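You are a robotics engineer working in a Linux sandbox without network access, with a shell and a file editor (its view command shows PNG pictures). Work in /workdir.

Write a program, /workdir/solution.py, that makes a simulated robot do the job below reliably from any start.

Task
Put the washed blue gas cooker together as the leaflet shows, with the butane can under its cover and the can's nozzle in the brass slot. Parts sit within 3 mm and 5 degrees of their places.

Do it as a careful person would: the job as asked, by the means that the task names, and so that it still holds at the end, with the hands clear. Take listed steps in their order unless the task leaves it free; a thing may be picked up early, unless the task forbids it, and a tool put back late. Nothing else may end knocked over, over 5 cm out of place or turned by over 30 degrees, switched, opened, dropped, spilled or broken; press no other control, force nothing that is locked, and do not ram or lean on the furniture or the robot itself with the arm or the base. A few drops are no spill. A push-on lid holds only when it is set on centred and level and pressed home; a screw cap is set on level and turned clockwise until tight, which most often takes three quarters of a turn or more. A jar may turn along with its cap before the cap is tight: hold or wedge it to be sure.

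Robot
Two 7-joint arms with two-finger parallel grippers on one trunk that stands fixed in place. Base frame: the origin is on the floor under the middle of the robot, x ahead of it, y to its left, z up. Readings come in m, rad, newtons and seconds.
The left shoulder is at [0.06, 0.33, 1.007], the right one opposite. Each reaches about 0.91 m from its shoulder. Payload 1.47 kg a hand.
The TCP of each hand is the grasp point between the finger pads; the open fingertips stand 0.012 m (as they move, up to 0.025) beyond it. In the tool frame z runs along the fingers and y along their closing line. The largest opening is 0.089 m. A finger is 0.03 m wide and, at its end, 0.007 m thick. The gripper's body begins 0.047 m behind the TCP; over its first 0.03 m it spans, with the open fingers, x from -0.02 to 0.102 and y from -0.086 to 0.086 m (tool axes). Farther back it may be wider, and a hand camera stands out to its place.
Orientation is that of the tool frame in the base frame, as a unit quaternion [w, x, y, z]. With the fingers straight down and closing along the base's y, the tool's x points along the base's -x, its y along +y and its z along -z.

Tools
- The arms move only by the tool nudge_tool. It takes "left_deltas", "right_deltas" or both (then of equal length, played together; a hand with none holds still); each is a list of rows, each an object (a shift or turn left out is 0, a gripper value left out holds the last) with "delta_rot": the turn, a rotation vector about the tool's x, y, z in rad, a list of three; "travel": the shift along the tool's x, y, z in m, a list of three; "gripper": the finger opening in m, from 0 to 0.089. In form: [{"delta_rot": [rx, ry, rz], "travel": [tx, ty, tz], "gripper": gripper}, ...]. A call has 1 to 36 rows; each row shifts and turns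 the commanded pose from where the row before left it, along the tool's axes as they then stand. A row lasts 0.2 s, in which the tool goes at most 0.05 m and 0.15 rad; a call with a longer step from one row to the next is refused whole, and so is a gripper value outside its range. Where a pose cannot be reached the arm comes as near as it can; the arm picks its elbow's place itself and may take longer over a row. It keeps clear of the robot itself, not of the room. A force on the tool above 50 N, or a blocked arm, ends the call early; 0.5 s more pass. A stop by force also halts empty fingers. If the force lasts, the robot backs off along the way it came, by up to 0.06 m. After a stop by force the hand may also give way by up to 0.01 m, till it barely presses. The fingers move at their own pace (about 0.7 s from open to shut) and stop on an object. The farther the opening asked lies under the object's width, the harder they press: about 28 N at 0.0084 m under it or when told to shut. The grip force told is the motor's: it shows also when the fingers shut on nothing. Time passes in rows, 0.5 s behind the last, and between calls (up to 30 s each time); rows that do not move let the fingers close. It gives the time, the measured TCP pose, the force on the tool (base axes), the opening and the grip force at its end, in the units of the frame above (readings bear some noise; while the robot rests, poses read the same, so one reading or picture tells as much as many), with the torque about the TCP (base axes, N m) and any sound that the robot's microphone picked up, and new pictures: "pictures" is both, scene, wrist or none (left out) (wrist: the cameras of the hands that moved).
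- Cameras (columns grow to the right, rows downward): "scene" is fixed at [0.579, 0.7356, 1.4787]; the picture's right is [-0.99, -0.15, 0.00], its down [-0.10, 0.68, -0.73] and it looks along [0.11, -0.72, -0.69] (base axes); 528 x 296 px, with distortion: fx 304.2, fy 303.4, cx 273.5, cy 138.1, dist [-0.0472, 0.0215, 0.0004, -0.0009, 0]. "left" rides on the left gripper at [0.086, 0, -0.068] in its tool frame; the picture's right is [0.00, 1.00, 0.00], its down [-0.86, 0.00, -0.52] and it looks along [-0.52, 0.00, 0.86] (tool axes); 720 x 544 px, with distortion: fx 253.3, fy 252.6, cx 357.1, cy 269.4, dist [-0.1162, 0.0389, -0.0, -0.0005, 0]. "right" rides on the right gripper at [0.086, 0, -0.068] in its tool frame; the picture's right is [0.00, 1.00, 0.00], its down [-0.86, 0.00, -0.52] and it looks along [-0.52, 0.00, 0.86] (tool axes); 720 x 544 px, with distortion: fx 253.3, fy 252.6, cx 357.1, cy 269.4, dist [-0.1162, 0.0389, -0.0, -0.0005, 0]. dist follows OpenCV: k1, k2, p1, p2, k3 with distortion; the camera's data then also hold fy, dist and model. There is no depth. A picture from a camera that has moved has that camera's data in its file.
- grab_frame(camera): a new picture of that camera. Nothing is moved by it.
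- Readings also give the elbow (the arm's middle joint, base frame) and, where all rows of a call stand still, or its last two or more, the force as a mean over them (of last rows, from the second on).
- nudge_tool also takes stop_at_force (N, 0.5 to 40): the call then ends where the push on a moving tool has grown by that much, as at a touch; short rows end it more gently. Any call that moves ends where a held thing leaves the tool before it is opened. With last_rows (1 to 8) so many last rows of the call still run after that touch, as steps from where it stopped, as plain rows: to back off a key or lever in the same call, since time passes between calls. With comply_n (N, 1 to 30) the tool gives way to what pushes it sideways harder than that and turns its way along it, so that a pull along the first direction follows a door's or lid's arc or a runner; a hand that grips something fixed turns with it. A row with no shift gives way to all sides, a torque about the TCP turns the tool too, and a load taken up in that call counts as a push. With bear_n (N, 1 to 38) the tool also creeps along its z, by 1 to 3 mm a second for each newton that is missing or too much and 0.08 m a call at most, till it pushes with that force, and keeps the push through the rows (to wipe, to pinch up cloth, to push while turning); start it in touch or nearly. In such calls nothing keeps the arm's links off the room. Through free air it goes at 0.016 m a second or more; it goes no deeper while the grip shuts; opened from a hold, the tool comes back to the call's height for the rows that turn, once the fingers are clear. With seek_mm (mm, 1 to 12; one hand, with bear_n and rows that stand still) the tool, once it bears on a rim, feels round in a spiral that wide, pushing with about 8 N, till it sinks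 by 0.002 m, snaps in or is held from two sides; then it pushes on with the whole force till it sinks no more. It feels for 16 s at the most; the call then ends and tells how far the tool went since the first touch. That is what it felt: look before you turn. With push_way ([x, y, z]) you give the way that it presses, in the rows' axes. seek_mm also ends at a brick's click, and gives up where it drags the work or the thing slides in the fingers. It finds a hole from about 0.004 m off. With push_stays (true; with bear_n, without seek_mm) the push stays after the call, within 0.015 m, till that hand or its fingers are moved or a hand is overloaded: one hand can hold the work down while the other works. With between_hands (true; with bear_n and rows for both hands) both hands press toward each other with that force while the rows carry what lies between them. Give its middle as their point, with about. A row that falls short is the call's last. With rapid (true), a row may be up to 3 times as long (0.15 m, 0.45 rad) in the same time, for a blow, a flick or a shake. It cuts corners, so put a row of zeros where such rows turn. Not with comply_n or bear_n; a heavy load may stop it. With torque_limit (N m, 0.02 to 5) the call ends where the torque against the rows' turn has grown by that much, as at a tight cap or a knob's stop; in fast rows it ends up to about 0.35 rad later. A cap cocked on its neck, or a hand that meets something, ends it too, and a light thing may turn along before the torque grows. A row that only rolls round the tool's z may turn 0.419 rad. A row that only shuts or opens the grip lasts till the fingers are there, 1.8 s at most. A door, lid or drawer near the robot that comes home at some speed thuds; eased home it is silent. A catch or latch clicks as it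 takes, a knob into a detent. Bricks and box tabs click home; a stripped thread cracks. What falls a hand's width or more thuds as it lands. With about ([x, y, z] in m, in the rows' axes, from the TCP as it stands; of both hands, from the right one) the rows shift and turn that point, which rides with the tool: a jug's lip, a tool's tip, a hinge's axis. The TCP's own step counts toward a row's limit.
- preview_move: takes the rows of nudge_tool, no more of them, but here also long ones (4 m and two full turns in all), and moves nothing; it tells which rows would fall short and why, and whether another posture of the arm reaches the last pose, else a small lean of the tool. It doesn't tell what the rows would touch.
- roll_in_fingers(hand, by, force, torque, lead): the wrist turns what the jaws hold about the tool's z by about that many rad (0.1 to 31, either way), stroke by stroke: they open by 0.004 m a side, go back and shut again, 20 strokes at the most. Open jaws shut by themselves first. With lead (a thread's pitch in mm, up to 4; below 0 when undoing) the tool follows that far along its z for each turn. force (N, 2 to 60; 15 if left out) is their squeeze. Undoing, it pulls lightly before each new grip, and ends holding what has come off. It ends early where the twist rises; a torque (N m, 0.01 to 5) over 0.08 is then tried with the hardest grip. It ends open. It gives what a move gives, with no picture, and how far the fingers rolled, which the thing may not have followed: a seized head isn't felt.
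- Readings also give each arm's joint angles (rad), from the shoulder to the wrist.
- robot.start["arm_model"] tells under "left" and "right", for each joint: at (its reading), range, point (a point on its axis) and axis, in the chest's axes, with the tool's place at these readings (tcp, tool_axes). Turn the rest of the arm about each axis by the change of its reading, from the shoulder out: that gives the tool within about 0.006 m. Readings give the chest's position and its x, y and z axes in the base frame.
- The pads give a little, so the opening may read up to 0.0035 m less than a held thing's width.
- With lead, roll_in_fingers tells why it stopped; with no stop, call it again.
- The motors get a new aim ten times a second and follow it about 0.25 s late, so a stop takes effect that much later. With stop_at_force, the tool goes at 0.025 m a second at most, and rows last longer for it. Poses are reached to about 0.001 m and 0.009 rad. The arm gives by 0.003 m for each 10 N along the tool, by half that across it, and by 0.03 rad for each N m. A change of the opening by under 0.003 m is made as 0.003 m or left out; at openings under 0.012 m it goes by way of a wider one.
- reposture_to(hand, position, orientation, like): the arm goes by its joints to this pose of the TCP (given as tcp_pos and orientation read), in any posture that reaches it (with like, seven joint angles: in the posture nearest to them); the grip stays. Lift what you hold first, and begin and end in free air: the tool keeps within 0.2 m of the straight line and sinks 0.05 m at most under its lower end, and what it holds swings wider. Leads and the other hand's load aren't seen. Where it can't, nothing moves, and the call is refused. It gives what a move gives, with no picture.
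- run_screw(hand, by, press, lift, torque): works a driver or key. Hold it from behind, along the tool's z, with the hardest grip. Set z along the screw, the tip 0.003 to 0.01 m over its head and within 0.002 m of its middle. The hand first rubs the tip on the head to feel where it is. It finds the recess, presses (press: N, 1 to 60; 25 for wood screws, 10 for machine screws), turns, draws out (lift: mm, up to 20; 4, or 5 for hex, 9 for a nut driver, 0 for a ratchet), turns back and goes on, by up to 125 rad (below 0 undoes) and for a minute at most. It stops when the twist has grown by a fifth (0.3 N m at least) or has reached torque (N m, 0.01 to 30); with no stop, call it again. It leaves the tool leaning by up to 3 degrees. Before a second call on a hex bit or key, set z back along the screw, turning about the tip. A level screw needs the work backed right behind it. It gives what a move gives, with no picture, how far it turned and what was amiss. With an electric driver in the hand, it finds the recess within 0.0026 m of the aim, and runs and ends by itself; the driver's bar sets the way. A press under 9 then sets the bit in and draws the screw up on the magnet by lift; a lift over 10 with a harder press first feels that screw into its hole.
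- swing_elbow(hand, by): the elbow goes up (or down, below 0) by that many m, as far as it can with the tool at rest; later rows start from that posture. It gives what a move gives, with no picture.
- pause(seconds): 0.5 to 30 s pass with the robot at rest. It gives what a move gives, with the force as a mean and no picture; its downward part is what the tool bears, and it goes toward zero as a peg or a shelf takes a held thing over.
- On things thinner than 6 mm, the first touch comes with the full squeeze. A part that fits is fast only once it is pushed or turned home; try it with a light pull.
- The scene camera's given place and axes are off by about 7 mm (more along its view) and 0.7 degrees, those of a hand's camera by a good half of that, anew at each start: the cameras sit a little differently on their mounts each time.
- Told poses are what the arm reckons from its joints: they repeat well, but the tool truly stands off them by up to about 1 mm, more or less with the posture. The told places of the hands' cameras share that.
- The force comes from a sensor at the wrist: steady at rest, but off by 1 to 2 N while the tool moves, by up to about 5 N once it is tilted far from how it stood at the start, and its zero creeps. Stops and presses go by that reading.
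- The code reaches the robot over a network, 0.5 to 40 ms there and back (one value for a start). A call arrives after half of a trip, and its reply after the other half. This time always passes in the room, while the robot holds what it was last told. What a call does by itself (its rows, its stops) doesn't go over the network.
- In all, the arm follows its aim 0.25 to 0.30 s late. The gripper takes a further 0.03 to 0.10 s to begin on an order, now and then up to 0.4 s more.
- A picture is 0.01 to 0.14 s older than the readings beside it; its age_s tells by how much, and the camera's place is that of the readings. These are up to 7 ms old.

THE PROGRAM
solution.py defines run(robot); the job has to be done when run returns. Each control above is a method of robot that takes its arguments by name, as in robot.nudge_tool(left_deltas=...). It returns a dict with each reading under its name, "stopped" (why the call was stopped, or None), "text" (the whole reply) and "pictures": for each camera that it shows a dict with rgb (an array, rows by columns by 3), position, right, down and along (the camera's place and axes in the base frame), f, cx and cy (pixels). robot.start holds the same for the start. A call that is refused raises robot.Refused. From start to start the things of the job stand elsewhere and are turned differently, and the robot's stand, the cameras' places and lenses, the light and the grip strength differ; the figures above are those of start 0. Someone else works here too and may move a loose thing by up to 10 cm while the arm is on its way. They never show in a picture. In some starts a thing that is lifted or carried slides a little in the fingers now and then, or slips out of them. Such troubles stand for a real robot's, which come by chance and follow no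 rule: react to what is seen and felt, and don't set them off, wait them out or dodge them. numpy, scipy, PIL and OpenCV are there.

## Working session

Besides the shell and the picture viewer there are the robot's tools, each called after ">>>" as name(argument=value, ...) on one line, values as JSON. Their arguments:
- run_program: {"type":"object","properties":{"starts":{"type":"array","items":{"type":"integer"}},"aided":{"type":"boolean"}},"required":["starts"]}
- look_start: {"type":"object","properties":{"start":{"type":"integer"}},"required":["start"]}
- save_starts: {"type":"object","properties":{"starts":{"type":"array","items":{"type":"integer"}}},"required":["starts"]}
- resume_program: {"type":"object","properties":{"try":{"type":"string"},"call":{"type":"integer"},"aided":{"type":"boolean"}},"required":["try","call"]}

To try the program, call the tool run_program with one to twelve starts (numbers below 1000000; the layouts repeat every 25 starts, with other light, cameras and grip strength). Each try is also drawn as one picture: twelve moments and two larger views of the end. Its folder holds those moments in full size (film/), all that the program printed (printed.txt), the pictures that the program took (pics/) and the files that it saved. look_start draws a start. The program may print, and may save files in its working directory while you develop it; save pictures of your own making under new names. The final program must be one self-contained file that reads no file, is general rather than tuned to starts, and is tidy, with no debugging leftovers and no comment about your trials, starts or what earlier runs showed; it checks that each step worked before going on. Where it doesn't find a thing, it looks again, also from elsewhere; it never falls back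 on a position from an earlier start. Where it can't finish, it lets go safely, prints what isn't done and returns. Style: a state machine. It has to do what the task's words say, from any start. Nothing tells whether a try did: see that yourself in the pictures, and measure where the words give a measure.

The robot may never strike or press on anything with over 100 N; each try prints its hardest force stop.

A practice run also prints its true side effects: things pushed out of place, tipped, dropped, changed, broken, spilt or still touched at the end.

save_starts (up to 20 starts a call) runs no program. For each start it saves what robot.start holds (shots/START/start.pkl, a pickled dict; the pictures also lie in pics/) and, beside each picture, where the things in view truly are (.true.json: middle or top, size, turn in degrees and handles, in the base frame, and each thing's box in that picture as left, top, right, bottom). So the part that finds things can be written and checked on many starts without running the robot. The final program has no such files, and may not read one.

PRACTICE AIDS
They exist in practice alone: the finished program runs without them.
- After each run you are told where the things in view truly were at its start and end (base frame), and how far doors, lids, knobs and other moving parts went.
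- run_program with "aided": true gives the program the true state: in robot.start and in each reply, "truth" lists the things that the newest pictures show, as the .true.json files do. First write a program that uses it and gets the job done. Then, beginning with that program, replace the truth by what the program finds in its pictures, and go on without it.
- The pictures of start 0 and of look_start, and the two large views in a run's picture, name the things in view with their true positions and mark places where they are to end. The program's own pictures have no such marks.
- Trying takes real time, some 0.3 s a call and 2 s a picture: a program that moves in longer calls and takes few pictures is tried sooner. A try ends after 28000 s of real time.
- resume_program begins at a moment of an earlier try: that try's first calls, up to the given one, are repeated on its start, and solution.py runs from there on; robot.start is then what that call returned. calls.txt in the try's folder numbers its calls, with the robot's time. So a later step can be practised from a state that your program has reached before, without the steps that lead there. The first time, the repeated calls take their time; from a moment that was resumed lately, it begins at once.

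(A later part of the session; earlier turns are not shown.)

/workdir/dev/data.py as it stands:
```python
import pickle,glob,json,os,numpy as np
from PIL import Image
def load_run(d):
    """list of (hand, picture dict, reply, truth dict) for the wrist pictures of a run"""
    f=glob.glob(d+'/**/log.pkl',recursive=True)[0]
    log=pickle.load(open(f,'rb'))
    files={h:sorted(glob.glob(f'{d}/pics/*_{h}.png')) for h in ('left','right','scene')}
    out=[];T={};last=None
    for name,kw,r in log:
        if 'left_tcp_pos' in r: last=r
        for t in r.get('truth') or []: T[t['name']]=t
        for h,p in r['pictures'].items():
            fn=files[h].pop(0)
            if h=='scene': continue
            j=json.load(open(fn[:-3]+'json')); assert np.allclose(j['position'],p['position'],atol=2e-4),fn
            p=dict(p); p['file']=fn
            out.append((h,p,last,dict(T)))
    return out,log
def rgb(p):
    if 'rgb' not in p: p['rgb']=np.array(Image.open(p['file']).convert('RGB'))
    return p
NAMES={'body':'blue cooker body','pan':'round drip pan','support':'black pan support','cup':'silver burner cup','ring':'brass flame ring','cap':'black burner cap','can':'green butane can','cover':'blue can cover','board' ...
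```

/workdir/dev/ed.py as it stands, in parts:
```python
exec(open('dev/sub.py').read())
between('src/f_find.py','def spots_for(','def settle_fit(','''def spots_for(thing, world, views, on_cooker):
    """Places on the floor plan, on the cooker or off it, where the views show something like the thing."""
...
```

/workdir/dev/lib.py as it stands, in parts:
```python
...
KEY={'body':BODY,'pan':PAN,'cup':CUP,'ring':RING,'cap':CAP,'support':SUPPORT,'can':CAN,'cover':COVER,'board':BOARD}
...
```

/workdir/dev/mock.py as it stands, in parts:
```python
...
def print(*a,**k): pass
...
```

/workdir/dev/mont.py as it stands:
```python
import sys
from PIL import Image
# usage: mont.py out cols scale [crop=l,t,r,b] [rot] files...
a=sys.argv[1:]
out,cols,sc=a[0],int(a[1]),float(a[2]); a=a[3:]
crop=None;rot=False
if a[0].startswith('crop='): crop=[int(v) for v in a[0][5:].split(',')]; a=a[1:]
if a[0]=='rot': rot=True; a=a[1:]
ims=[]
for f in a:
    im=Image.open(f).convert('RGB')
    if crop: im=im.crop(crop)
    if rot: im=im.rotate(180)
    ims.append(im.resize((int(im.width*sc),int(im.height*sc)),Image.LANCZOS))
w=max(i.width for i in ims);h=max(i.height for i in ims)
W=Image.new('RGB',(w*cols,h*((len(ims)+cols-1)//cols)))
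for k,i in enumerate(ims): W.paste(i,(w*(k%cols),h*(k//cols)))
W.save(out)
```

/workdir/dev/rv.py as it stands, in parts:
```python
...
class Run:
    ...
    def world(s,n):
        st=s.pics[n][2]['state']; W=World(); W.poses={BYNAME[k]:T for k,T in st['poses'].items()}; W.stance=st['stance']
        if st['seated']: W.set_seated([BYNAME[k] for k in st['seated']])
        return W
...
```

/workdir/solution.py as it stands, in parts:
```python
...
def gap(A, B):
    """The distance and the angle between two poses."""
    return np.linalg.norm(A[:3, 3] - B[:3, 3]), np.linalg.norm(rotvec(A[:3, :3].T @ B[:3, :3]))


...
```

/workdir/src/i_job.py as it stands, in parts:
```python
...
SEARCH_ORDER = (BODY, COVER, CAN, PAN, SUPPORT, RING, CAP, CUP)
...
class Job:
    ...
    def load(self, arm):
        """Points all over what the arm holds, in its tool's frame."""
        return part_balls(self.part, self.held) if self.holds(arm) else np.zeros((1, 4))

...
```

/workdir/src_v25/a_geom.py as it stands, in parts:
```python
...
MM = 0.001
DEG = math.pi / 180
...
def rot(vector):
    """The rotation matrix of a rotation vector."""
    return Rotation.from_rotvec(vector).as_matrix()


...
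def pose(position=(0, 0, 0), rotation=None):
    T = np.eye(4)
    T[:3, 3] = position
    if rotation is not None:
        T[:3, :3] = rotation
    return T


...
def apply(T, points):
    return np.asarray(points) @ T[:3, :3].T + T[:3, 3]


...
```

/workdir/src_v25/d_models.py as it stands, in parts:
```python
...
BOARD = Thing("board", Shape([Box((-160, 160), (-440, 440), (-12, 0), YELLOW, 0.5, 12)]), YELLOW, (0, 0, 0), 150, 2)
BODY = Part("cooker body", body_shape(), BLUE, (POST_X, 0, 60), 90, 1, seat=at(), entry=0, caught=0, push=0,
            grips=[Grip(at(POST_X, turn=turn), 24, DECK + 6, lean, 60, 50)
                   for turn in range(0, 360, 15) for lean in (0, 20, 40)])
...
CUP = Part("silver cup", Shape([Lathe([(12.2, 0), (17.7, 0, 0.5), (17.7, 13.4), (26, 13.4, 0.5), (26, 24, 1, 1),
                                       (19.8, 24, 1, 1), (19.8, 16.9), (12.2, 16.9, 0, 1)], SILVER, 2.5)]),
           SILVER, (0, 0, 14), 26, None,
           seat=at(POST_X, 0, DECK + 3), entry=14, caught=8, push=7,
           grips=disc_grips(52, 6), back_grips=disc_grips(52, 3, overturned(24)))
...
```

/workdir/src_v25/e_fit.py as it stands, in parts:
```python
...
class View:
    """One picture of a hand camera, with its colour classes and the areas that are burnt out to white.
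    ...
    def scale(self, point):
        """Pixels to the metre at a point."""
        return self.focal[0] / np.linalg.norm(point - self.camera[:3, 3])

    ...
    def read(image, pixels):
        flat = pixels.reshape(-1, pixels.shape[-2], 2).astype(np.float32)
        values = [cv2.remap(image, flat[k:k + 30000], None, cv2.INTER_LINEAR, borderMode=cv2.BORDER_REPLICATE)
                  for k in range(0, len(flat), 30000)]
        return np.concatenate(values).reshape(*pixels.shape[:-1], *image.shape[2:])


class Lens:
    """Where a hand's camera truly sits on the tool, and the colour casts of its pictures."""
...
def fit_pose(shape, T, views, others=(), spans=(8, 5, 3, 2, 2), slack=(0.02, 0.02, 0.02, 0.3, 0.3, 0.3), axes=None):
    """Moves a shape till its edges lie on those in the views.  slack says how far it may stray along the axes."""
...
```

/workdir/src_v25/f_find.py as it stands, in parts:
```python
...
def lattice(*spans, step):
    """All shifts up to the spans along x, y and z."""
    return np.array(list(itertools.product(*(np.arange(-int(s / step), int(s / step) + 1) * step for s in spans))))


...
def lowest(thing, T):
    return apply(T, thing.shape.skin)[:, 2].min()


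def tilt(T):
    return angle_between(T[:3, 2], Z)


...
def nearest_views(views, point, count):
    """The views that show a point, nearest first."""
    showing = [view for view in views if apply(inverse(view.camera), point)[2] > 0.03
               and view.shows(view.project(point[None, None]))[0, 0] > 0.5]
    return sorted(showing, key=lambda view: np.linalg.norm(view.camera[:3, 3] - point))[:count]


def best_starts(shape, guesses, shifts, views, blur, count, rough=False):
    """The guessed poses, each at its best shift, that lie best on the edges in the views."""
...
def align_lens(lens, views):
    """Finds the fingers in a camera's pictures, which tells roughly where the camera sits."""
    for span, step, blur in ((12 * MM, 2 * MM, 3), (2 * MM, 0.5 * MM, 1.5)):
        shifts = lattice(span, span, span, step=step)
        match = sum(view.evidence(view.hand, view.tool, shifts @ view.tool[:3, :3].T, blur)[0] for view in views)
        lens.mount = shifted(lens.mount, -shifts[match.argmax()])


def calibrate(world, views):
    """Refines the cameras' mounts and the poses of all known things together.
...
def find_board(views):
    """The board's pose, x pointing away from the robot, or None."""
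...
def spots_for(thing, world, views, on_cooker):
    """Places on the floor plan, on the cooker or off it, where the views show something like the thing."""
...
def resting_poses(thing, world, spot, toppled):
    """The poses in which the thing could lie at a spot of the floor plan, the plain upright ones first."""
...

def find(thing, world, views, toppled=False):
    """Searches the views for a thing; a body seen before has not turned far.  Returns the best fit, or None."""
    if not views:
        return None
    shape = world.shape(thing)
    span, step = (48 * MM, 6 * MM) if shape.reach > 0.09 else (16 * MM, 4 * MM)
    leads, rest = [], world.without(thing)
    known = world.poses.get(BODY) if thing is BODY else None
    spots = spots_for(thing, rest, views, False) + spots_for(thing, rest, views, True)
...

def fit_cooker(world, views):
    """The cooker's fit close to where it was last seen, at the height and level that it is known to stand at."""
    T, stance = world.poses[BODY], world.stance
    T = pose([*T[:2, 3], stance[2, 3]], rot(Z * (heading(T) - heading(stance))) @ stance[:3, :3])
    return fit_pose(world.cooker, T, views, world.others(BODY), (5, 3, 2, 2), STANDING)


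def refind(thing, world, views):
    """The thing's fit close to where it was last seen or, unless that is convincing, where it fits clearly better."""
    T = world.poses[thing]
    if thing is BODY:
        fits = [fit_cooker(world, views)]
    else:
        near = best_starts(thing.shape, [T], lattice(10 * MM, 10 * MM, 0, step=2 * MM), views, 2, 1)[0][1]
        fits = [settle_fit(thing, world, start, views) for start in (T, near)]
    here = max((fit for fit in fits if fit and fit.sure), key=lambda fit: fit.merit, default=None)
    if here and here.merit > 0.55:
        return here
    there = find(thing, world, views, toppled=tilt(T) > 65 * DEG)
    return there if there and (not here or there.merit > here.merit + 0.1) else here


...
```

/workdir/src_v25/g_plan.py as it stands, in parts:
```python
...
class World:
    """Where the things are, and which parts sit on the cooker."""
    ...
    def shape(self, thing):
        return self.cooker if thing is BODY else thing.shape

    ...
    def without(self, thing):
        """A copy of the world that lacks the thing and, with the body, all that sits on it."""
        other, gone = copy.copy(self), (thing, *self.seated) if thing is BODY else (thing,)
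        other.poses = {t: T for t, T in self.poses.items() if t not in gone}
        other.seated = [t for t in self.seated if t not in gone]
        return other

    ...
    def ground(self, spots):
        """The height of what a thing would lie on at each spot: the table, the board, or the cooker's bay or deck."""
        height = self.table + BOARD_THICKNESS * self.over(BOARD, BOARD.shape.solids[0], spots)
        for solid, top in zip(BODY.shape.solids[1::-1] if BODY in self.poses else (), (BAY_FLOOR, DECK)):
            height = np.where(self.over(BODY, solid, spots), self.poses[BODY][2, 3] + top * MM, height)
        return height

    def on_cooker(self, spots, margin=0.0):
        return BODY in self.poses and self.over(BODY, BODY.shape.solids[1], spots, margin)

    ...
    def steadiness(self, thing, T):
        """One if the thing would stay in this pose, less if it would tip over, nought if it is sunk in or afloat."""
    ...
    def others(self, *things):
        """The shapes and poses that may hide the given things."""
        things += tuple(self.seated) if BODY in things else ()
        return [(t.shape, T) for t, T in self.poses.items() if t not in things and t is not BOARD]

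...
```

View /workdir/v/a.png

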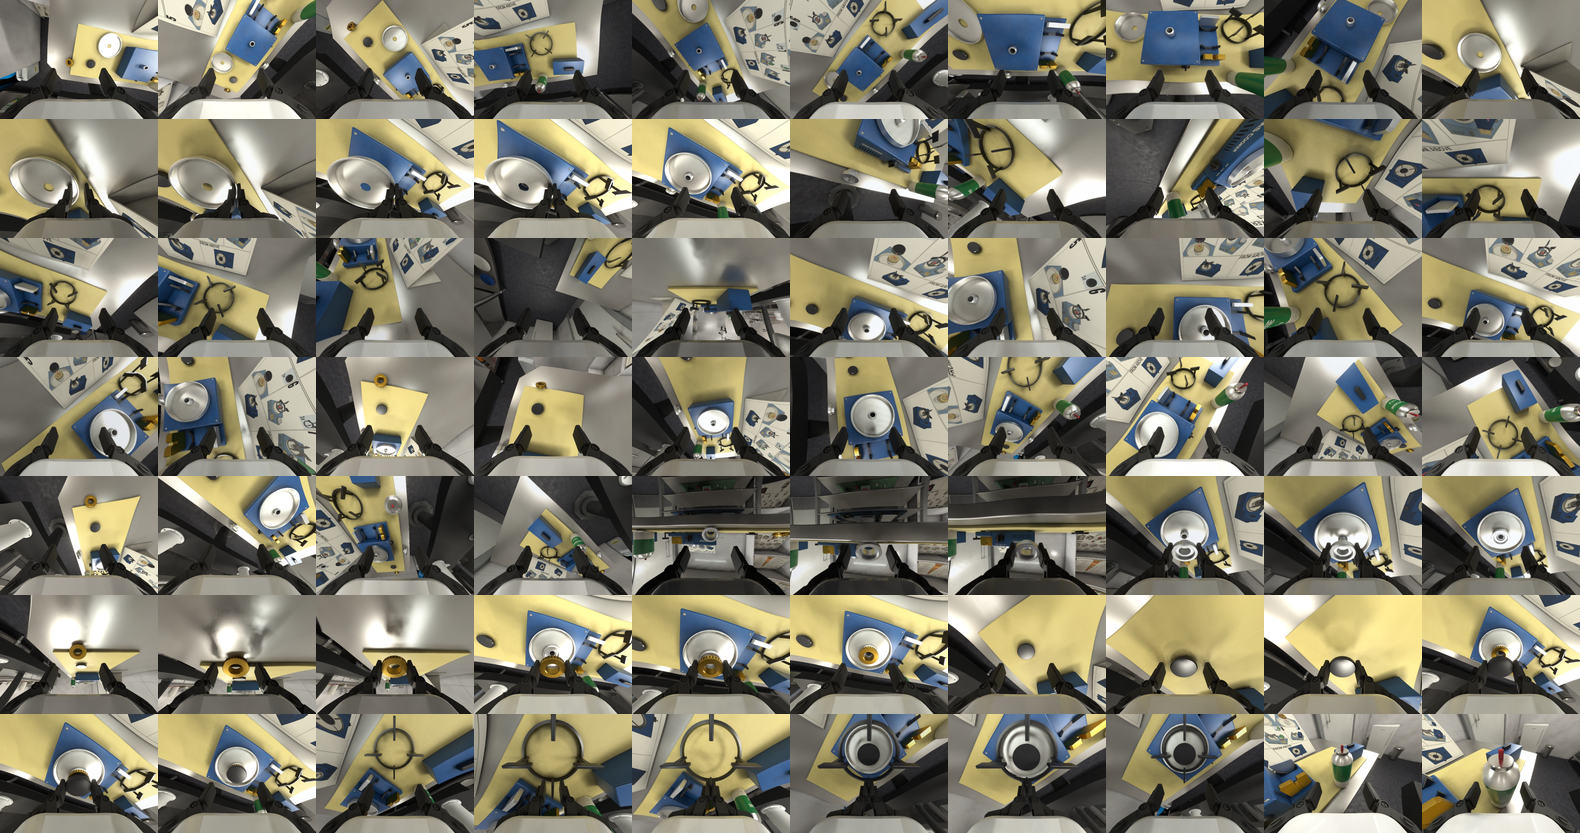

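```bash
cd /workdir && cat > dev/fc.py <<'E'
import json,glob,sys
from PIL import Image
exec(''.join(open(f).read() for f in sorted(glob.glob('src/*.py'))))
d=sys.argv[1]+'/pics/'
L={'left':Lens(),'right':Lens()}
def V(f):
    p=json.load(open(f[:-4]+'.json')); p['rgb']=np.array(Image.open(f).convert('RGB'))
    return View(p,0.089,L['left' if 'left' in f else 'right'])
fs=[f for f in sorted(glob.glob(d+'*.png')) if 'scene' not in f and not f.startswith(d+'000')]
views=[V(f) for f in fs[:6]]
align_lens(L['left'],views[:3]); align_lens(L['right'],views[3:])
W=World(); W.poses[BOARD]=find_board(views)
for t in SEARCH_ORDER:
    f=find(t,W,views)
    if f: W.poses[t]=f.pose
    print(t.name,f and ('%.2f'%f.merit,apply(f.pose,t.shape.middle).round(3),round(tilt(f.pose)/DEG)))
    if t in (BODY,SEARCH_ORDER[-1]): calibrate(W,views)
W.stance=W.poses[BODY]
E
python dev/fc.py runs/039_start2071; python dev/mont.py v/a.png 3 0.7 $(ls runs/039_start2071/pics/*.png | tail -n +4 | head -9)
```

```text
cooker body ('0.77', array([ 0.55 , -0.058,  0.793]), 0)
can cover ('0.68', array([ 0.481, -0.422,  0.794]), 0)
butane can ('0.74', array([ 0.411, -0.26 ,  0.82 ]), 0)
drip pan ('0.71', array([0.637, 0.175, 0.76 ]), 0)
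pan support ('0.80', array([ 0.627, -0.295,  0.78 ]), 0)
brass ring ('0.63', array([0.495, 0.394, 0.754]), 28)
black cap ('0.86', array([0.508, 0.262, 0.759]), 0)
silver cup None
```

View /workdir/v/a.png

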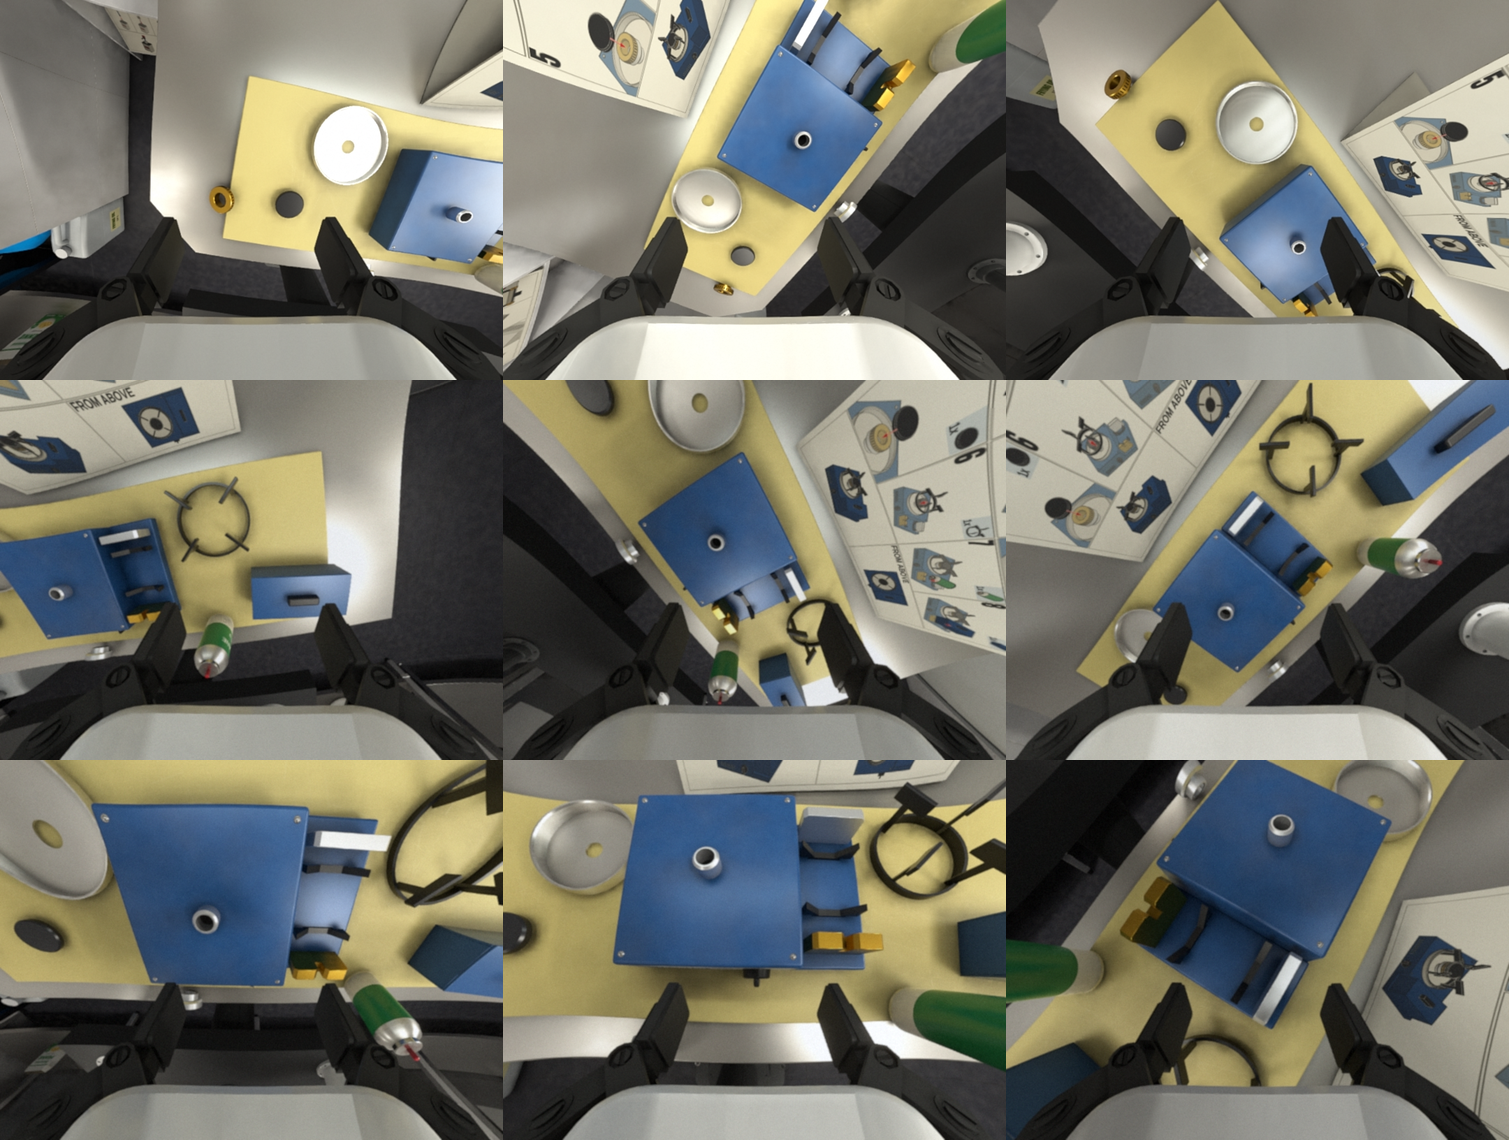

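```bash
cd /workdir && cat > dev/fd.py <<'E'
exec(open('dev/fc.py').read().replace("    print(t.name","    0 and print(t.name"))
_sf=settle_fit
def settle_fit(thing,world,T,views):
    f=_sf(thing,world,T,views)
    fr=fit_pose(thing.shape,T,views,world.others(thing),slack=(0.02,0.02,0.004,0.15,0.15,0.3))
    print('  start',apply(T,thing.shape.middle).round(3),round(tilt(T)/DEG),'free %.2f'%fr.merit,apply(fr.pose,thing.shape.middle).round(4),round(tilt(fr.pose)/DEG),'->',f and ('%.2f %.2f seen %d'%(f.merit,f.score,f.seen),apply(f.pose,thing.shape.middle).round(4),round(tilt(f.pose)/DEG),world.steadiness(thing,f.pose)))
    return f
def show(vs,W,toppled=False):
    rest=W.without(CUP)
    print('spots',np.round(spots_for(CUP,rest,vs,False)+spots_for(CUP,rest,vs,True),3).tolist())
    f=find(CUP,W,vs,toppled); print('=>',f and (f.merit,apply(f.pose,CUP.shape.middle).round(3),round(tilt(f.pose)/DEG)))
show(views,W)
v3=[V(f) for f in fs[6:9]]
show(v3,W); show(v3,W,True)
E
python dev/fd.py runs/039_start2071; python - <<'E'
import json,glob
for f in glob.glob('/workdir/shots/21/pics/*scene*.true.json')+glob.glob('/workdir/shots/21/*scene*.true.json'):
    for t in json.load(open(f)):
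        if 'cup' in str(t): print(t)
E
```

```text
spots [[0.736, 0.172], [0.736, -0.032], [0.82, -0.4], [0.588, -0.34], [0.372, 0.048], [0.588, -0.252], [0.668, -0.336], [0.672, -0.256], [0.424, -0.204], [0.644, -0.176], [0.644, -0.14], [0.56, -0.016], [0.484, -0.164]]
  start [ 0.488 -0.148  0.791] 0 free 0.30 [ 0.4893 -0.15    0.7841] 14 -> None
  start [ 0.502 -0.144  0.806] 60 free 0.44 [ 0.5015 -0.1423  0.8071] 61 -> None
  start [ 0.498 -0.157  0.806] 60 free 0.38 [ 0.4966 -0.1566  0.8065] 58 -> None
  start [ 0.493 -0.144  0.805] 45 free 0.40 [ 0.497  -0.1447  0.8052] 51 -> None
  start [ 0.752 -0.02   0.764] 0 free 0.22 [ 0.7534 -0.0214  0.7656] 8 -> ('0.17 0.22 seen 634', array([ 0.7583, -0.0227,  0.7537]), 7, 1.0)
  start [ 0.742 -0.048  0.76 ] 60 free 0.37 [ 0.741  -0.0399  0.7697] 60 -> ('0.31 0.36 seen 547', array([ 0.7445, -0.0435,  0.7611]), 62, 1.0)
  start [ 0.736 -0.048  0.776] 60 free 0.37 [ 0.7397 -0.0405  0.7722] 60 -> ('0.31 0.37 seen 560', array([ 0.7446, -0.0435,  0.761 ]), 61, 1.0)
  start [ 0.733 -0.036  0.775] 45 free 0.22 [ 0.7321 -0.037   0.7754] 44 -> ('0.16 0.21 seen 628', array([ 0.7373, -0.0405,  0.7608]), 42, 1.0)
  start [ 0.56  -0.016  0.834] 0 free 0.15 [ 0.5607 -0.0161  0.8312] 13 -> None
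  start [ 0.56  -0.016  0.832] 15 free 0.15 [ 0.5593 -0.0172  0.8298] 20 -> None
  start [ 0.559 -0.018  0.832] 15 free 0.17 [ 0.5592 -0.017   0.8295] 12 -> None
  start [ 0.56  -0.016  0.832] 15 free 0.15 [ 0.5601 -0.0173  0.8303] 14 -> None
  start [ 0.628 -0.132  0.803] 0 free 0.30 [ 0.6258 -0.13    0.8026] 2 -> None
  start [ 0.633 -0.132  0.803] 45 free 0.33 [ 0.6334 -0.1306  0.8014] 49 -> None
  start [ 0.629 -0.134  0.801] 45 free 0.35 [ 0.6274 -0.1332  0.7961] 50 -> None
  start [ 0.634 -0.136  0.806] 60 free 0.36 [ 0.6324 -0.1347  0.8061] 69 -> None
=> None
spots [[0.732, -0.088], [0.764, 0.288], [0.764, -0.408], [0.372, 0.052], [0.66, -0.332], [0.712, -0.288], [0.356, 0.088], [0.62, -0.368], [0.396, 0.02], [0.648, 0.048], [0.644, -0.176], [0.484, -0.164], [0.56, -0.02]]
  start [0.388 0.048 0.764] 0 free 0.42 [0.3939 0.0468 0.7678] 7 -> ('0.23 0.44 seen 261', array([0.3895, 0.0502, 0.7635]), 7, 0.65)
  start [0.379 0.053 0.759] 45 free 0.39 [0.3799 0.0535 0.7588] 49 -> None
  start [0.379 0.053 0.757] 30 free 0.34 [0.3778 0.0549 0.7556] 28 -> ('0.21 0.40 seen 237', array([0.385 , 0.0516, 0.7624]), 28, 0.65)
  start [0.383 0.05  0.761] 30 free 0.38 [0.385  0.0499 0.7613] 31 -> ('0.22 0.41 seen 245', array([0.388 , 0.0477, 0.7637]), 32, 0.65)
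  start [0.392 0.036 0.764] 0 free 0.28 [0.3873 0.0404 0.759 ] 1 -> ('0.28 0.30 seen 272', array([0.3862, 0.0409, 0.752 ]), 0, 1.0)
  start [0.405 0.008 0.775] 45 free 0.39 [0.406  0.0065 0.7722] 54 -> ('0.34 0.43 seen 180', array([0.4067, 0.0065, 0.7728]), 55, 1.0)
  start [0.393 0.008 0.763] 45 free 0.52 [0.3968 0.0023 0.7656] 46 -> ('0.47 0.57 seen 202', array([0.3955, 0.0031, 0.7643]), 46, 1.0)
  start [0.397 0.041 0.775] 45 free 0.40 [0.3923 0.0463 0.7711] 51 -> ('0.23 0.44 seen 211', array([0.3916, 0.047 , 0.7704]), 51, 0.65)
  start [ 0.56  -0.016  0.83 ] 0 free 0.18 [ 0.5598 -0.0177  0.8292] 3 -> ('0.16 0.17 seen 444', array([ 0.5598, -0.0177,  0.8302]), 0, 1.0)
  start [ 0.56  -0.018  0.83 ] 0 free 0.18 [ 0.5599 -0.0176  0.8292] 3 -> ('0.16 0.17 seen 444', array([ 0.5598, -0.0177,  0.8302]), 0, 1.0)
  start [ 0.559 -0.018  0.832] 15 free 0.10 [ 0.5595 -0.018   0.8314] 13 -> None
  start [ 0.56  -0.018  0.832] 15 free 0.11 [ 0.5596 -0.0177  0.8302] 15 -> None
  start [ 0.748 -0.072  0.764] 0 free 0.18 [ 0.7476 -0.0712  0.7648] 1 -> None
  start [ 0.715 -0.096  0.757] 30 free 0.39 [ 0.7184 -0.0998  0.7542] 34 -> None
  start [ 0.711 -0.096  0.773] 30 free 0.35 [ 0.7071 -0.0956  0.7759] 35 -> ('0.27 0.34 seen 248', array([ 0.7117, -0.0956,  0.7713]), 36, 1.0)
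  start [ 0.733 -0.098  0.759] 45 free 0.36 [ 0.7303 -0.0995  0.7618] 47 -> ('0.32 0.40 seen 194', array([ 0.7312, -0.1   ,  0.7603]), 47, 1.0)
=> (np.float64(0.46635932210112946), array([0.396, 0.003, 0.764]), 46)
spots [[0.732, -0.088], [0.764, 0.288], [0.764, -0.408], [0.372, 0.052], [0.66, -0.332], [0.712, -0.288], [0.356, 0.088], [0.62, -0.368], [0.396, 0.02], [0.648, 0.048], [0.644, -0.176], [0.484, -0.164], [0.56, -0.02]]
  start [0.388 0.048 0.764] 0 free 0.42 [0.3939 0.0468 0.7678] 7 -> ('0.23 0.44 seen 261', array([0.3895, 0.0502, 0.7635]), 7, 0.65)
  start [0.38  0.046 0.764] 90 free 0.37 [0.3794 0.0442 0.7613] 83 -> ('0.34 0.41 seen 279', array([0.3843, 0.042 , 0.7651]), 83, 1.0)
  start [0.384 0.046 0.766] 90 free 0.38 [0.3856 0.0447 0.7659] 82 -> None
  start [0.379 0.053 0.759] 45 free 0.39 [0.3799 0.0535 0.7588] 49 -> None
  start [0.392 0.036 0.764] 0 free 0.28 [0.3873 0.0404 0.759 ] 1 -> ('0.28 0.30 seen 272', array([0.3862, 0.0409, 0.752 ]), 0, 1.0)
  start [0.386 0.04  0.768] 90 free 0.40 [0.3821 0.0429 0.7631] 83 -> ('0.35 0.43 seen 274', array([0.3845, 0.0425, 0.765 ]), 82, 1.0)
  start [0.394 0.034 0.776] 90 free 0.34 [0.3891 0.0364 0.7689] 84 -> ('0.32 0.40 seen 290', array([0.3858, 0.0387, 0.7655]), 82, 1.0)
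  start [0.405 0.008 0.775] 45 free 0.39 [0.406  0.0065 0.7722] 54 -> ('0.34 0.43 seen 180', array([0.4067, 0.0065, 0.7728]), 55, 1.0)
  start [ 0.492 -0.148  0.791] 0 free 0.26 [ 0.4912 -0.1479  0.791 ] 4 -> ('0.00 0.26 seen 268', array([ 0.4908, -0.1477,  0.7907]), 0, 0.0)
  start [ 0.496 -0.144  0.805] 120 free 0.47 [ 0.4969 -0.1429  0.8055] 121 -> None
  start [ 0.473 -0.144  0.813] 45 free 0.42 [ 0.474  -0.1438  0.8126] 47 -> None
  start [ 0.504 -0.148  0.81 ] 60 free 0.28 [ 0.5022 -0.15    0.8102] 53 -> None
  start [ 0.748 -0.072  0.764] 0 free 0.18 [ 0.7476 -0.0712  0.7648] 1 -> None
  start [ 0.746 -0.072  0.77 ] 120 free 0.36 [ 0.7496 -0.0694  0.7665] 123 -> ('0.32 0.39 seen 265', array([ 0.7493, -0.0695,  0.767 ]), 123, 1.0)
  start [ 0.74  -0.076  0.78 ] 120 free 0.33 [ 0.745  -0.0723  0.7737] 123 -> ('0.31 0.39 seen 265', array([ 0.749 , -0.0699,  0.7674]), 123, 1.0)
  start [ 0.715 -0.096  0.757] 30 free 0.39 [ 0.7184 -0.0998  0.7542] 34 -> None
=> (np.float64(0.3544082809196765), array([0.384, 0.042, 0.765]), 82)
```

```bash
cd /workdir && nproc && cat dev/par.sh && ls shots/21 shots/21/pics && python - <<'E'
import json,glob
f=glob.glob('/workdir/shots/21/**/*.true.json',recursive=True); print(f)
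print(open(f[0]).read()[:900])
E
sed -n 1,40p dev/lib.py; sed -n 110,188p src/d_models.py
```

```text
2
#!/bin/bash
# usage: par.sh script args...   (splits the args over two processes)
s=$1; shift; n=$(( ($#+1)/2 ))
python3 $s "${@:1:$n}" > /tmp/a.txt 2>&1 & python3 $s "${@:$((n+1))}" > /tmp/b.txt 2>&1; wait; cat /tmp/a.txt /tmp/b.txt
shots/21:
pics
start.pkl

shots/21/pics:
000_left.json
000_left.png
000_left.true.json
000_right.json
000_right.png
000_right.true.json
000_scene.json
000_scene.png
000_scene.true.json
['/workdir/shots/21/pics/000_scene.true.json', '/workdir/shots/21/pics/000_right.true.json', '/workdir/shots/21/pics/000_left.true.json']
{"time_s": 0.0, "things": [{"name": "blue cooker body", "centre": [0.55, -0.059, 0.793], "size": [0.26, 0.208, 0.083], "yaw": -90.0, "tilt": 0, "foot_top_z": [0.752, 0.835], "box": [264, 99, 318, 162]}, {"name": "round drip pan", "centre": [0.636, 0.176, 0.76], "size": [0.141, 0.141, 0.016], "yaw": -90.0, "tilt": 0, "foot_top_z": [0.752, 0.768], "box": [281, 82, 295, 102]}, {"name": "black pan support", "centre": [0.627, -0.294, 0.78], "size": [0.131, 0.131, 0.057], "yaw": -90.0, "tilt": 0, "foot_top_z": [0.752, 0.809], "box": [307, 148, 342, 181]}, {"name": "silver burner cup", "centre": [0.38, 0.052, 0.761], "size": [0.052, 0.052, 0.024], "yaw": -115.0, "tilt": 59, "foot_top_z": [0.724, 0.798]}, {"name": "brass flame ring", "centre": [0.493, 0.393, 0.756], "size": [0.054, 0.054, 0.017], "yaw": -87.0, "tilt": 28, "foot_top_z": [0.735, 0.777], "box": [235, 70, 243, 77]}, {"name": "black 
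import sys,time,os; sys.path.insert(0,'dev')
os.environ.setdefault('OMP_NUM_THREADS','1'); os.environ.setdefault('OPENBLAS_NUM_THREADS','1')
from data import *
for f in sorted(glob.glob('src/*.py')): exec(compile(open(f).read(),f,'exec'))
np.set_printoptions(precision=3,suppress=True,linewidth=170)
exec(open('dev/env.py').read().split("linewidth=170)\n")[1])
KEY={'body':BODY,'pan':PAN,'cup':CUP,'ring':RING,'cap':CAP,'support':SUPPORT,'can':CAN,'cover':COVER,'board':BOARD}
def truth_world(s):
    T={}
    for f in glob.glob(f'shots/{s}/pics/*.true.json'):
        for t in json.load(open(f))['things']: T[t['name']]=t
    W=World()
    for k,th in KEY.items():
        t=T.get(NAMES[k])
        if t is None or k=='board': continue
        W.poses[th]=tpose(k,t)
        if k in('cup','ring','cap') and t['tilt']>5:
            R=rot(Y*-t['tilt']*DEG); W.poses[th]=pose(np.array(t['centre'])-R@Z*t['size'][2]/2,R)
    b=T.get(NAMES['board']); xy=b['centre'][:2] if b else {1:(.71,.09),6:(.66,.04),9:(.66,-.06),17:(.71,-.01)}.get(s,W.poses[BODY][:2,3])
    W.poses[BOARD]=pose([*xy,0.752]); W.stance=W.poses[BODY]
    return W
def start_of(s): return pickle.load(open(f'shots/{s}/start.pkl','rb'))
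              Box((-125, 129.7), (-94.6, 94.6), (5.6, BAY_FLOOR), BLUE, 3.7, 6),
              Lathe([(7.6, 60), (12, 60), (12, 80.5), (9.5, 83), (7.6, 83, 0, 1)], SILVER, 2.5, (POST_X, 0)),
              Box((BAY_X - 10, BAY_X + 10), (-78.8, -62.4), (18, 53.2), ANY, 0.5, 3),
              Box((BAY_X - 34.2, BAY_X + 34.2), (65.3, 78.5), (18, 67.1), SILVER, 3, 4),
              Box((0, 32), (-114, -94), (18, 52))]
    for s in (-1, 1):
        solids.append(Box((BAY_X + s * 4.6, BAY_X + s * 34), (-78.8, -62.4), (18, 70.7), ANY, 3, 4))
        solids += [Box((x - 5, x + 5), (s * 70, s * 80), (0, 8), BLACK, 0, 12) for x in (-110, 110)]
        solids += [Box((BAY_X + s * 28, BAY_X + s * 32), (y - 3, y + 3), (18, 50), BLACK, 0, 4) for y in (-30.2, 44.9)]
    return Shape(solids)


def support_shape():
    solids = [Lathe([(61.7, 0), (65, 0), (65, 12.6, 0.5), (61.7, 12.6, 0.5)], BLACK, 4)]
    for k in range(4):
        frame = at(turn=45 + 90 * k)
        solids += [Box((54.5, 62.8), (-2.3, 2.3), (0, 44.5), BLACK, 0.7, 4, frame=frame),
                   Box((33.4, 77.6), (-2.2, 2.2), (42.5, 57), BLACK, 0.7, 4, frame=frame)]
    return Shape(solids)


def overturned(height):
    return pose(Z * height * MM, rot(X * math.pi))


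def disc_grips(width, low, base=np.eye(4)):
    return [Grip(base, width, low, lean, wide, width + 14, cost)
            for lean in (-15, 0, 15, 30, 45, 60) for wide, cost in ((width + 26, 0), (width + 12, 0.5))]


BOARD_THICKNESS = 12 * MM
BOARD = Thing("board", Shape([Box((-160, 160), (-440, 440), (-12, 0), YELLOW, 0.5, 12)]), YELLOW, (0, 0, 0), 150, 2)
BODY = Part("cooker body", body_shape(), BLUE, (POST_X, 0, 60), 90, 1, seat=at(), entry=0, caught=0, push=0,
            grips=[Grip(at(POST_X, turn=turn), 24, DECK + 6, lean, 60, 50)
                   for turn in range(0, 360, 15) for lean in (0, 20, 40)])
FEET = np.array([(x, y, 0) for x in (-110, 110) for y in (-75, 75)]) * MM
LYING = pose(rotation=np.array([Z, -Y, X]).T)

PAN = Part("drip pan", Shape([Lathe([(12.7, 0), (69.8, 0, 1), (70.8, 16, 0.8), (68, 16, 0.8), (66.9, 3.1, 0, 1),
                                     (12.7, 3.1)], SILVER, 4)]), SILVER, (0, 0, 6), 70, None,
           seat=at(POST_X, 0, DECK), entry=17, caught=10, push=4,
           grips=[Grip(at(y=s * 68.2), 4, 5, lean, 26, 18) for s in (-1, 1) for lean in (0, 15, 30)])
CUP = Part("silver cup", Shape([Lathe([(12.2, 0), (17.7, 0, 0.5), (17.7, 13.4), (26, 13.4, 0.5), (26, 24, 1, 1),
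                                       (19.8, 24, 1, 1), (19.8, 16.9), (12.2, 16.9, 0, 1)], SILVER, 2.5)]),
           SILVER, (0, 0, 14), 26, None,
           seat=at(POST_X, 0, DECK + 3), entry=14, caught=8, push=7,
           grips=disc_grips(52, 6), back_grips=disc_grips(52, 3, overturned(24)))
RING = Part("brass ring", Shape([Lathe([(14.1, 0), (18.7, 0, 0.5), (18.7, 6.4), (27, 6.4, 0.3), (27, 15.7),
                                        (25.7, 17, 0, 1), (15.3, 17, 0, 1), (14.1, 15.8)], BRASS, 2.5)]),
            BRASS, (0, 0, 12), 27, None,
            seat=at(POST_X, 0, DECK + 3 + 17.6), entry=6.5, caught=3.5, push=3.5,
            grips=disc_grips(54, 3.5), back_grips=disc_grips(54, 3, overturned(17)))
CAP = Part("black cap", Shape([Lathe([(0, 0), (12.5, 0), (12.5, 7.2), (28, 7.2), (28, 11.7), (25.7, 14, 0, 1),
                                      (0, 14)], BLACK, 2.5)]),
           BLACK, (0, 0, 11), 28, None,
           seat=at(POST_X, 0, DECK + 3 + 17.6 + 9.8), entry=7.2, caught=4.2, push=3.5,
           grips=disc_grips(56, 3.5), back_grips=disc_grips(56, 2.3, overturned(14)))
SUPPORT = Part("pan support", support_shape(), BLACK, (0, 0, 10), 70, 4,
               seat=at(POST_X, 0, DECK + 3), entry=13, caught=7, push=4,
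               grips=[Grip(at(turn=45) @ at(x=54, turn=turn), 4.5, 36, lean, 30, 22)
                      for turn in (0, 180) for lean in (-15, 0, 15, 30, 45, 60)],
               back_grips=[Grip(overturned(57) @ at(x=63.3, turn=turn), 3.3, 43, lean, 28, 22)
                           for turn in (90, 270) for lean in (0, 30, 60)])
CAN = Part("butane can", Shape([Lathe([(0, 0), (28, 0, 2), (28, 36.4, 0, 1), (28, 99.7, 0, 1), (28, 104), (23.9, 113.8),
                                       (15.1, 119.5), (16.1, 119.5), (16.1, 124.4, 0.5, 1), (2.7, 124.4), (2.7, 137),
                                       (0, 137)], ANY, 3)]), GREEN, (0, 0, 68), 28, None,
           seat=at(BAY_X, 63.7, 57.5, -90) @ LYING, entry=40, caught=6, push=5,
           grips=[Grip(at(z=z) @ LYING @ at(turn=turn), 56, -11, lean, 86, 58, abs(z - 62) / 20)
                  for z in (62, 72) for turn in (0, 180) for lean in range(-60, 61, 15)])
COVER = Part("can cover", Shape([Box((-37.8, 37.8), (-81.8, 81.8), (0, 68), BLUE, 0.3, 5, True),
                                 Box((-6.7, 6.7), (-24.8, 24.8), (64, 84), BLACK, 2.9, 3)]), BLUE, (0, 0, 62), 38, 2,
             seat=at(BAY_X, 0, BAY_FLOOR), entry=60, caught=8, push=3.5,
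             grips=[Grip(at(turn=turn), width, 70, lean, width + 30, width + 16, cost)
                    for turn, width, cost in ((90, 13.4, 0), (0, 49.6, 1.2)) for lean in range(-45, 61, 15)])
PARTS = (PAN, CUP, RING, CAP, SUPPORT, CAN, COVER)

# The table under the board, and the room behind the board where the leaflet leans; both in the board's frame.
TABLE = Shape([Box((-230, 800), (-900, 900), (-80, -12))])
LEAFLET = Shape([Box((0, 60), (-340, 340), (0, 335), frame=at(180, 0, -12) @ pose(rotation=rot(Y * 35 * DEG)))])
```

```bash
cd /workdir && mkdir -p cache && cat > dev/sv.py <<'E'
exec(open('dev/lib.py').read())
from PIL import Image
import re
def truths(s):
    T={}
    for k in range(s%25,1120,25):
        for f in glob.glob(f'shots/{k}/pics/*.true.json'):
            for t in json.load(open(f))['things']: T.setdefault(t['name'],t)
    return {th:T.get(NAMES[k]) for k,th in KEY.items()}
def loader(d):
    L={'left':Lens(),'right':Lens()}
    def V(f):
        p=json.load(open(f[:-4]+'.json')); p['rgb']=np.array(Image.open(f).convert('RGB'))
        return View(p,0.089,L['left' if 'left' in f else 'right'])
    fs=[f for f in sorted(glob.glob(d+'/pics/*.png')) if 'scene' not in f and '/000' not in f]
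    return L,V,fs
def survey(d):
    L,V,fs=loader(d); views=[V(f) for f in fs[:6]]
    align_lens(L['left'],views[:3]); align_lens(L['right'],views[3:])
    W=World(); W.poses[BOARD]=find_board(views); res={}
    for t in SEARCH_ORDER:
        if t is CUP: pickle.dump(({k.name:T for k,T in W.poses.items()},{h:l.mount for h,l in L.items()}),open('cache/'+d[5:]+'.pkl','wb'))
        t0=time.time(); f=find(t,W,views); res[t]=f,time.time()-t0
        if f: W.poses[t]=f.pose
        if t is BODY: calibrate(W,views)
    return res
def cached(d):
    L,V,fs=loader(d); views=[V(f) for f in fs[:6]]
    poses,m=pickle.load(open('cache/'+d[5:]+'.pkl','rb'))
    for h in L: L[h].mount=m[h]
    W=World(); by={t.name:t for t in KEY.values()}; W.poses={by[k]:T for k,T in poses.items()}; W.stance=W.poses[BODY]
    return W,views
def miss(t,f,tr): return np.linalg.norm(apply(f.pose,t.shape.middle)-tr[t]['centre'])/MM
if __name__=='__main__' and sys.argv[0].endswith('sv.py'):
    for d in sys.argv[1:]:
        tr=truths(int(d.split('start')[1])); res=survey(d)
        print(d[5:],' '.join('%s:%s'%(t.name.split()[-1],'NONE' if not f else '%.2f%s'%(f.merit,'' if miss(t,f,tr)<6 else '!%d'%miss(t,f,tr))) for t,(f,_) in res.items() if t is not BODY and (not f or miss(t,f,tr)>6 or f.merit<0.5)),flush=True)
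E
ls -d runs/029_* runs/030_* runs/032_* runs/033_* runs/038_* runs/039_* | wc -l; timeout 3000 dev/par.sh dev/sv.py $(ls -d runs/029_* runs/030_* runs/032_* runs/033_* runs/038_* runs/039_*) > /tmp/sv.txt; awk 'NF>1' /tmp/sv.txt; wc -l /tmp/sv.txt
```

```text
72
Still running in the background as job /tmp/bash_jobs.1000/b1ec4a3f7cd7 (pid 12616).
```

```bash
cat /tmp/bash_jobs.1000/b1ec4a3f7cd7/stdout /tmp/bash_jobs.1000/b1ec4a3f7cd7/stderr
```

```text
72
029_start2001 cup:0.50!10
030_start2021 cup:NONE
032_start2026 cup:0.52!11
032_start2032 cup:0.49
033_start2046 cup:NONE
038_start2051 cup:0.54!9
039_start2067 can:NONE
039_start2071 cup:NONE
72 /tmp/sv.txt
```

```bash
cd /workdir && cat > dev/fe.py <<'E'
exec(open('dev/sv.py').read())
for d in ('runs/030_start2021','runs/033_start2046','runs/039_start2071','runs/029_start2001','runs/038_start2051'):
    W,views=cached(d); tr=truths(int(d.split('start')[1]))[CUP]; c=np.array(tr['centre'])
    near=nearest_views(views,c,4); out=[]
    for a in range(0,360,30):
        R=rot(Z*a*DEG)@rot(Y*tr['tilt']*DEG); T=pose(c-R@CUP.shape.middle,R)
        f=fit_pose(CUP.shape,T,near,W.others(CUP),slack=(0.02,0.02,0.004,0.15,0.15,0.3)); out.append((f.merit,a,f,T))
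    m,a,f,T=max(out,key=lambda o:o[0]); s=settle_fit(CUP,W,T,near)
    print(d[5:],tr['tilt'],c,'az',a,'free %.2f'%m,apply(f.pose,CUP.shape.middle),round(tilt(f.pose)/DEG),'low %.4f'%lowest(CUP,f.pose),'table %.4f'%W.table,'settled',s and ('%.2f %.2f'%(s.merit,s.score),apply(s.pose,CUP.shape.middle),round(tilt(s.pose)/DEG),W.steadiness(CUP,s.pose)))
    rest=W.without(CUP); shape=CUP.shape; span,step=16*MM,4*MM
    for spot in spots_for(CUP,rest,views,False)+spots_for(CUP,rest,views,True):
        nr=nearest_views(views,np.r_[spot,rest.ground(spot)+CUP.blob_at[2]],4)
        if not nr: continue
        blur=round(float(np.clip(0.6*step*nr[0].scale(np.r_[spot,W.table]),1.5,5)))
        rise=2*step if rest.on_cooker(spot,0.02) else 0
        st=best_starts(shape,resting_poses(CUP,rest,spot,False),lattice(span,span,rise,step=step)+Z*rise,nr[:3],blur,12,rough=True)
        cl=best_starts(shape,[T for _,T in st],lattice(step,step,step/2,step=step/2),nr,max(blur-1,1),3)
        print('   %s%.2f/%.2f'%('*'*int(np.linalg.norm(spot-c[:2])<0.02)+'c'*int(rest.on_cooker(spot,0.02)),st[0][0],cl[0][0]),end='')
    print()
E
python dev/fe.py
```

```text
030_start2021 59 [0.38  0.052 0.761] az 150 free 0.70 [0.378 0.054 0.763] 56 low 0.7415 table 0.7403 settled ('0.65 0.74', array([0.377, 0.053, 0.761]), 57, 1.0)
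   1.96/2.36   3.18/5.50   2.74/4.21   2.22/4.04   *3.03/7.53   2.14/3.00   2.44/3.96   2.29/3.21   1.69/3.87   c2.53/4.11   c3.28/6.23   c3.53/5.06   c4.37/8.42
033_start2046 59 [0.38  0.052 0.761] az 150 free 0.74 [0.379 0.053 0.762] 56 low 0.7413 table 0.7400 settled ('0.68 0.76', array([0.378, 0.053, 0.761]), 57, 1.0)
   0.75/1.58   2.11/2.83   1.80/2.87   2.33/4.00   *3.47/8.77   2.69/4.21   2.33/3.00   1.86/4.05   1.74/3.80   c2.49/4.15   c3.50/6.45   c3.56/4.98   c4.26/7.06
039_start2071 59 [0.38  0.052 0.761] az 150 free 0.67 [0.381 0.053 0.765] 57 low 0.7434 table 0.7398 settled ('0.62 0.70', array([0.378, 0.053, 0.761]), 57, 1.0)
   2.04/2.69   3.54/6.37   0.70/1.19   2.22/3.89   *3.13/8.11   2.52/4.03   1.98/2.99   1.69/2.76   1.68/3.80   c2.44/4.12   c3.33/6.38   c3.51/5.03   c4.69/8.44
029_start2001 59 [0.53  0.398 0.761] az 180 free 0.75 [0.53  0.397 0.761] 59 low 0.7395 table 0.7397 settled ('0.71 0.79', array([0.53 , 0.398, 0.761]), 59, 1.0)
   3.43/4.45   c2.83/5.78   3.19/4.19   2.90/4.66   1.71/4.38   3.94/7.63   3.19/3.81   3.20/5.50   2.44/4.65   c4.16/5.36   c3.27/5.75   c2.71/4.55   c3.32/4.36
038_start2051 59 [0.53  0.398 0.761] az 180 free 0.75 [0.531 0.4   0.76 ] 59 low 0.7386 table 0.7396 settled ('0.70 0.78', array([0.531, 0.399, 0.761]), 60, 1.0)
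   2.98/3.77   2.89/3.95   2.49/3.17   2.92/4.89   3.70/7.21   2.51/4.31   2.87/3.81   3.11/5.37   2.48/4.45   c3.97/5.16   c3.27/5.77   c2.73/4.33   c3.64/5.59
```

```bash
cd /workdir && cp solution.py solution_v26.py.txt && cp -r src src_v26 && python - <<'E'
p='src/f_find.py'; s=open(p).read()
i=s.index('def find(thing'); j=s.index('def fit_cooker')
s=s[:i]+'''def lead_at(thing, world, views, spot, toppled):
    """How well the thing suits the edges round a spot, the views that show it, and the poses to fit it from.
    A body seen before has not turned far."""
    shape, rest = world.shape(thing), world.without(thing)
    known = world.poses.get(BODY) if thing is BODY else None
    near = nearest_views(views, np.r_[spot, rest.ground(spot) + thing.blob_at[2]], 4)
    near = near or ([] if known is None else views[-1:])
    if not near:
        return 0, [], []
    span, step = (48 * MM, 6 * MM) if shape.reach > 0.09 else (16 * MM, 4 * MM)
    blur = round(float(np.clip(0.6 * step * near[0].scale(np.r_[spot, world.table]), 1.5, 5)))
    guesses = [T for T in resting_poses(thing, rest, spot, toppled) if known is None or gap(T, known)[1] < 50 * DEG]
    rise = 2 * step if rest.on_cooker(spot, 0.02) else 0
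    shifts, close = lattice(span, span, rise, step=step) + Z * rise, lattice(step, step, step / 2, step=step / 2)
    plain = best_starts(shape, guesses[:1], shifts, near[:3], blur, 1, rough=True)
    starts = best_starts(shape, guesses, shifts, near[:3], blur, 12, rough=True)
    starts = best_starts(shape, [T for _, T in starts], close, near, max(blur - 1, 1), 3)
    return starts[0][0], near, [T for _, T in plain + starts]


def best_fit(fits):
    return max((fit for fit in fits if fit and fit.sure), key=lambda fit: fit.merit, default=None)


def find(thing, world, views, toppled=False):
    """Searches the views for a thing, and once more round a middling find.  Returns the best fit, or None."""
    if not views:
        return None
    rest, best = world.without(thing), None
    spots = spots_for(thing, rest, views, False) + spots_for(thing, rest, views, True)
    if thing is BODY and BODY in world.poses:
        spots += list(apply(world.poses[BODY], thing.blob_at)[:2] + lattice(0.08, 0.08, 0, step=0.08)[:, :2])
    for _ in range(2):
        leads = sorted((lead_at(thing, world, views, spot, toppled) for spot in spots), key=lambda lead: -lead[0])
        for _, near, starts in leads[:5]:
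            best = best_fit([best, *(settle_fit(thing, world, T, near) for T in starts)])
            if best and best.merit > 0.6:
                return best
        spots = [apply(best.pose, thing.blob_at)[:2]] if best else []
    return best


'''+s[j:]
a='''    here = max((fit for fit in fits if fit and fit.sure), key=lambda fit: fit.merit, default=None)
'''
assert a in s
s=s.replace(a,'''    here = best_fit(fits)
''')
open(p,'w').write(s)
E
awk 'length>120' src/*.py
cat > dev/ff.py <<'E'
exec(open('dev/sv.py').read())
_sf=settle_fit
for d in sys.argv[1:]:
    W,views=cached(d); tr=truths(int(d.split('start')[1]))
    t0=time.time(); f=find(CUP,W,views); dt=time.time()-t0
    s='%s %.1fs cup %s'%(d[5:],dt,f and '%.2f %dmm'%(f.merit,miss(CUP,f,tr)))
    if f: W.poses[CUP]=f.pose
    if not f or f.merit<0.6 or miss(CUP,f,tr)>4 or '21' in d or '46' in d or '71' in d: print(s,flush=True)
E
timeout 560 dev/par.sh dev/ff.py $(ls -d runs/029_* runs/030_* runs/032_* runs/033_* runs/038_* runs/039_*)
```

```text
029_start2001 11.2s cup 0.50 10mm
030_start2014 9.0s cup 0.55 2mm
030_start2021 7.2s cup 0.63 2mm
032_start2026 10.6s cup 0.52 11mm
032_start2032 7.5s cup 0.49 1mm
033_start2039 8.8s cup 0.55 2mm
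033_start2046 7.0s cup 0.69 2mm
038_start2051 10.2s cup 0.54 9mm
039_start2061 9.4s cup 0.59 0mm
039_start2071 6.7s cup 0.62 1mm
```

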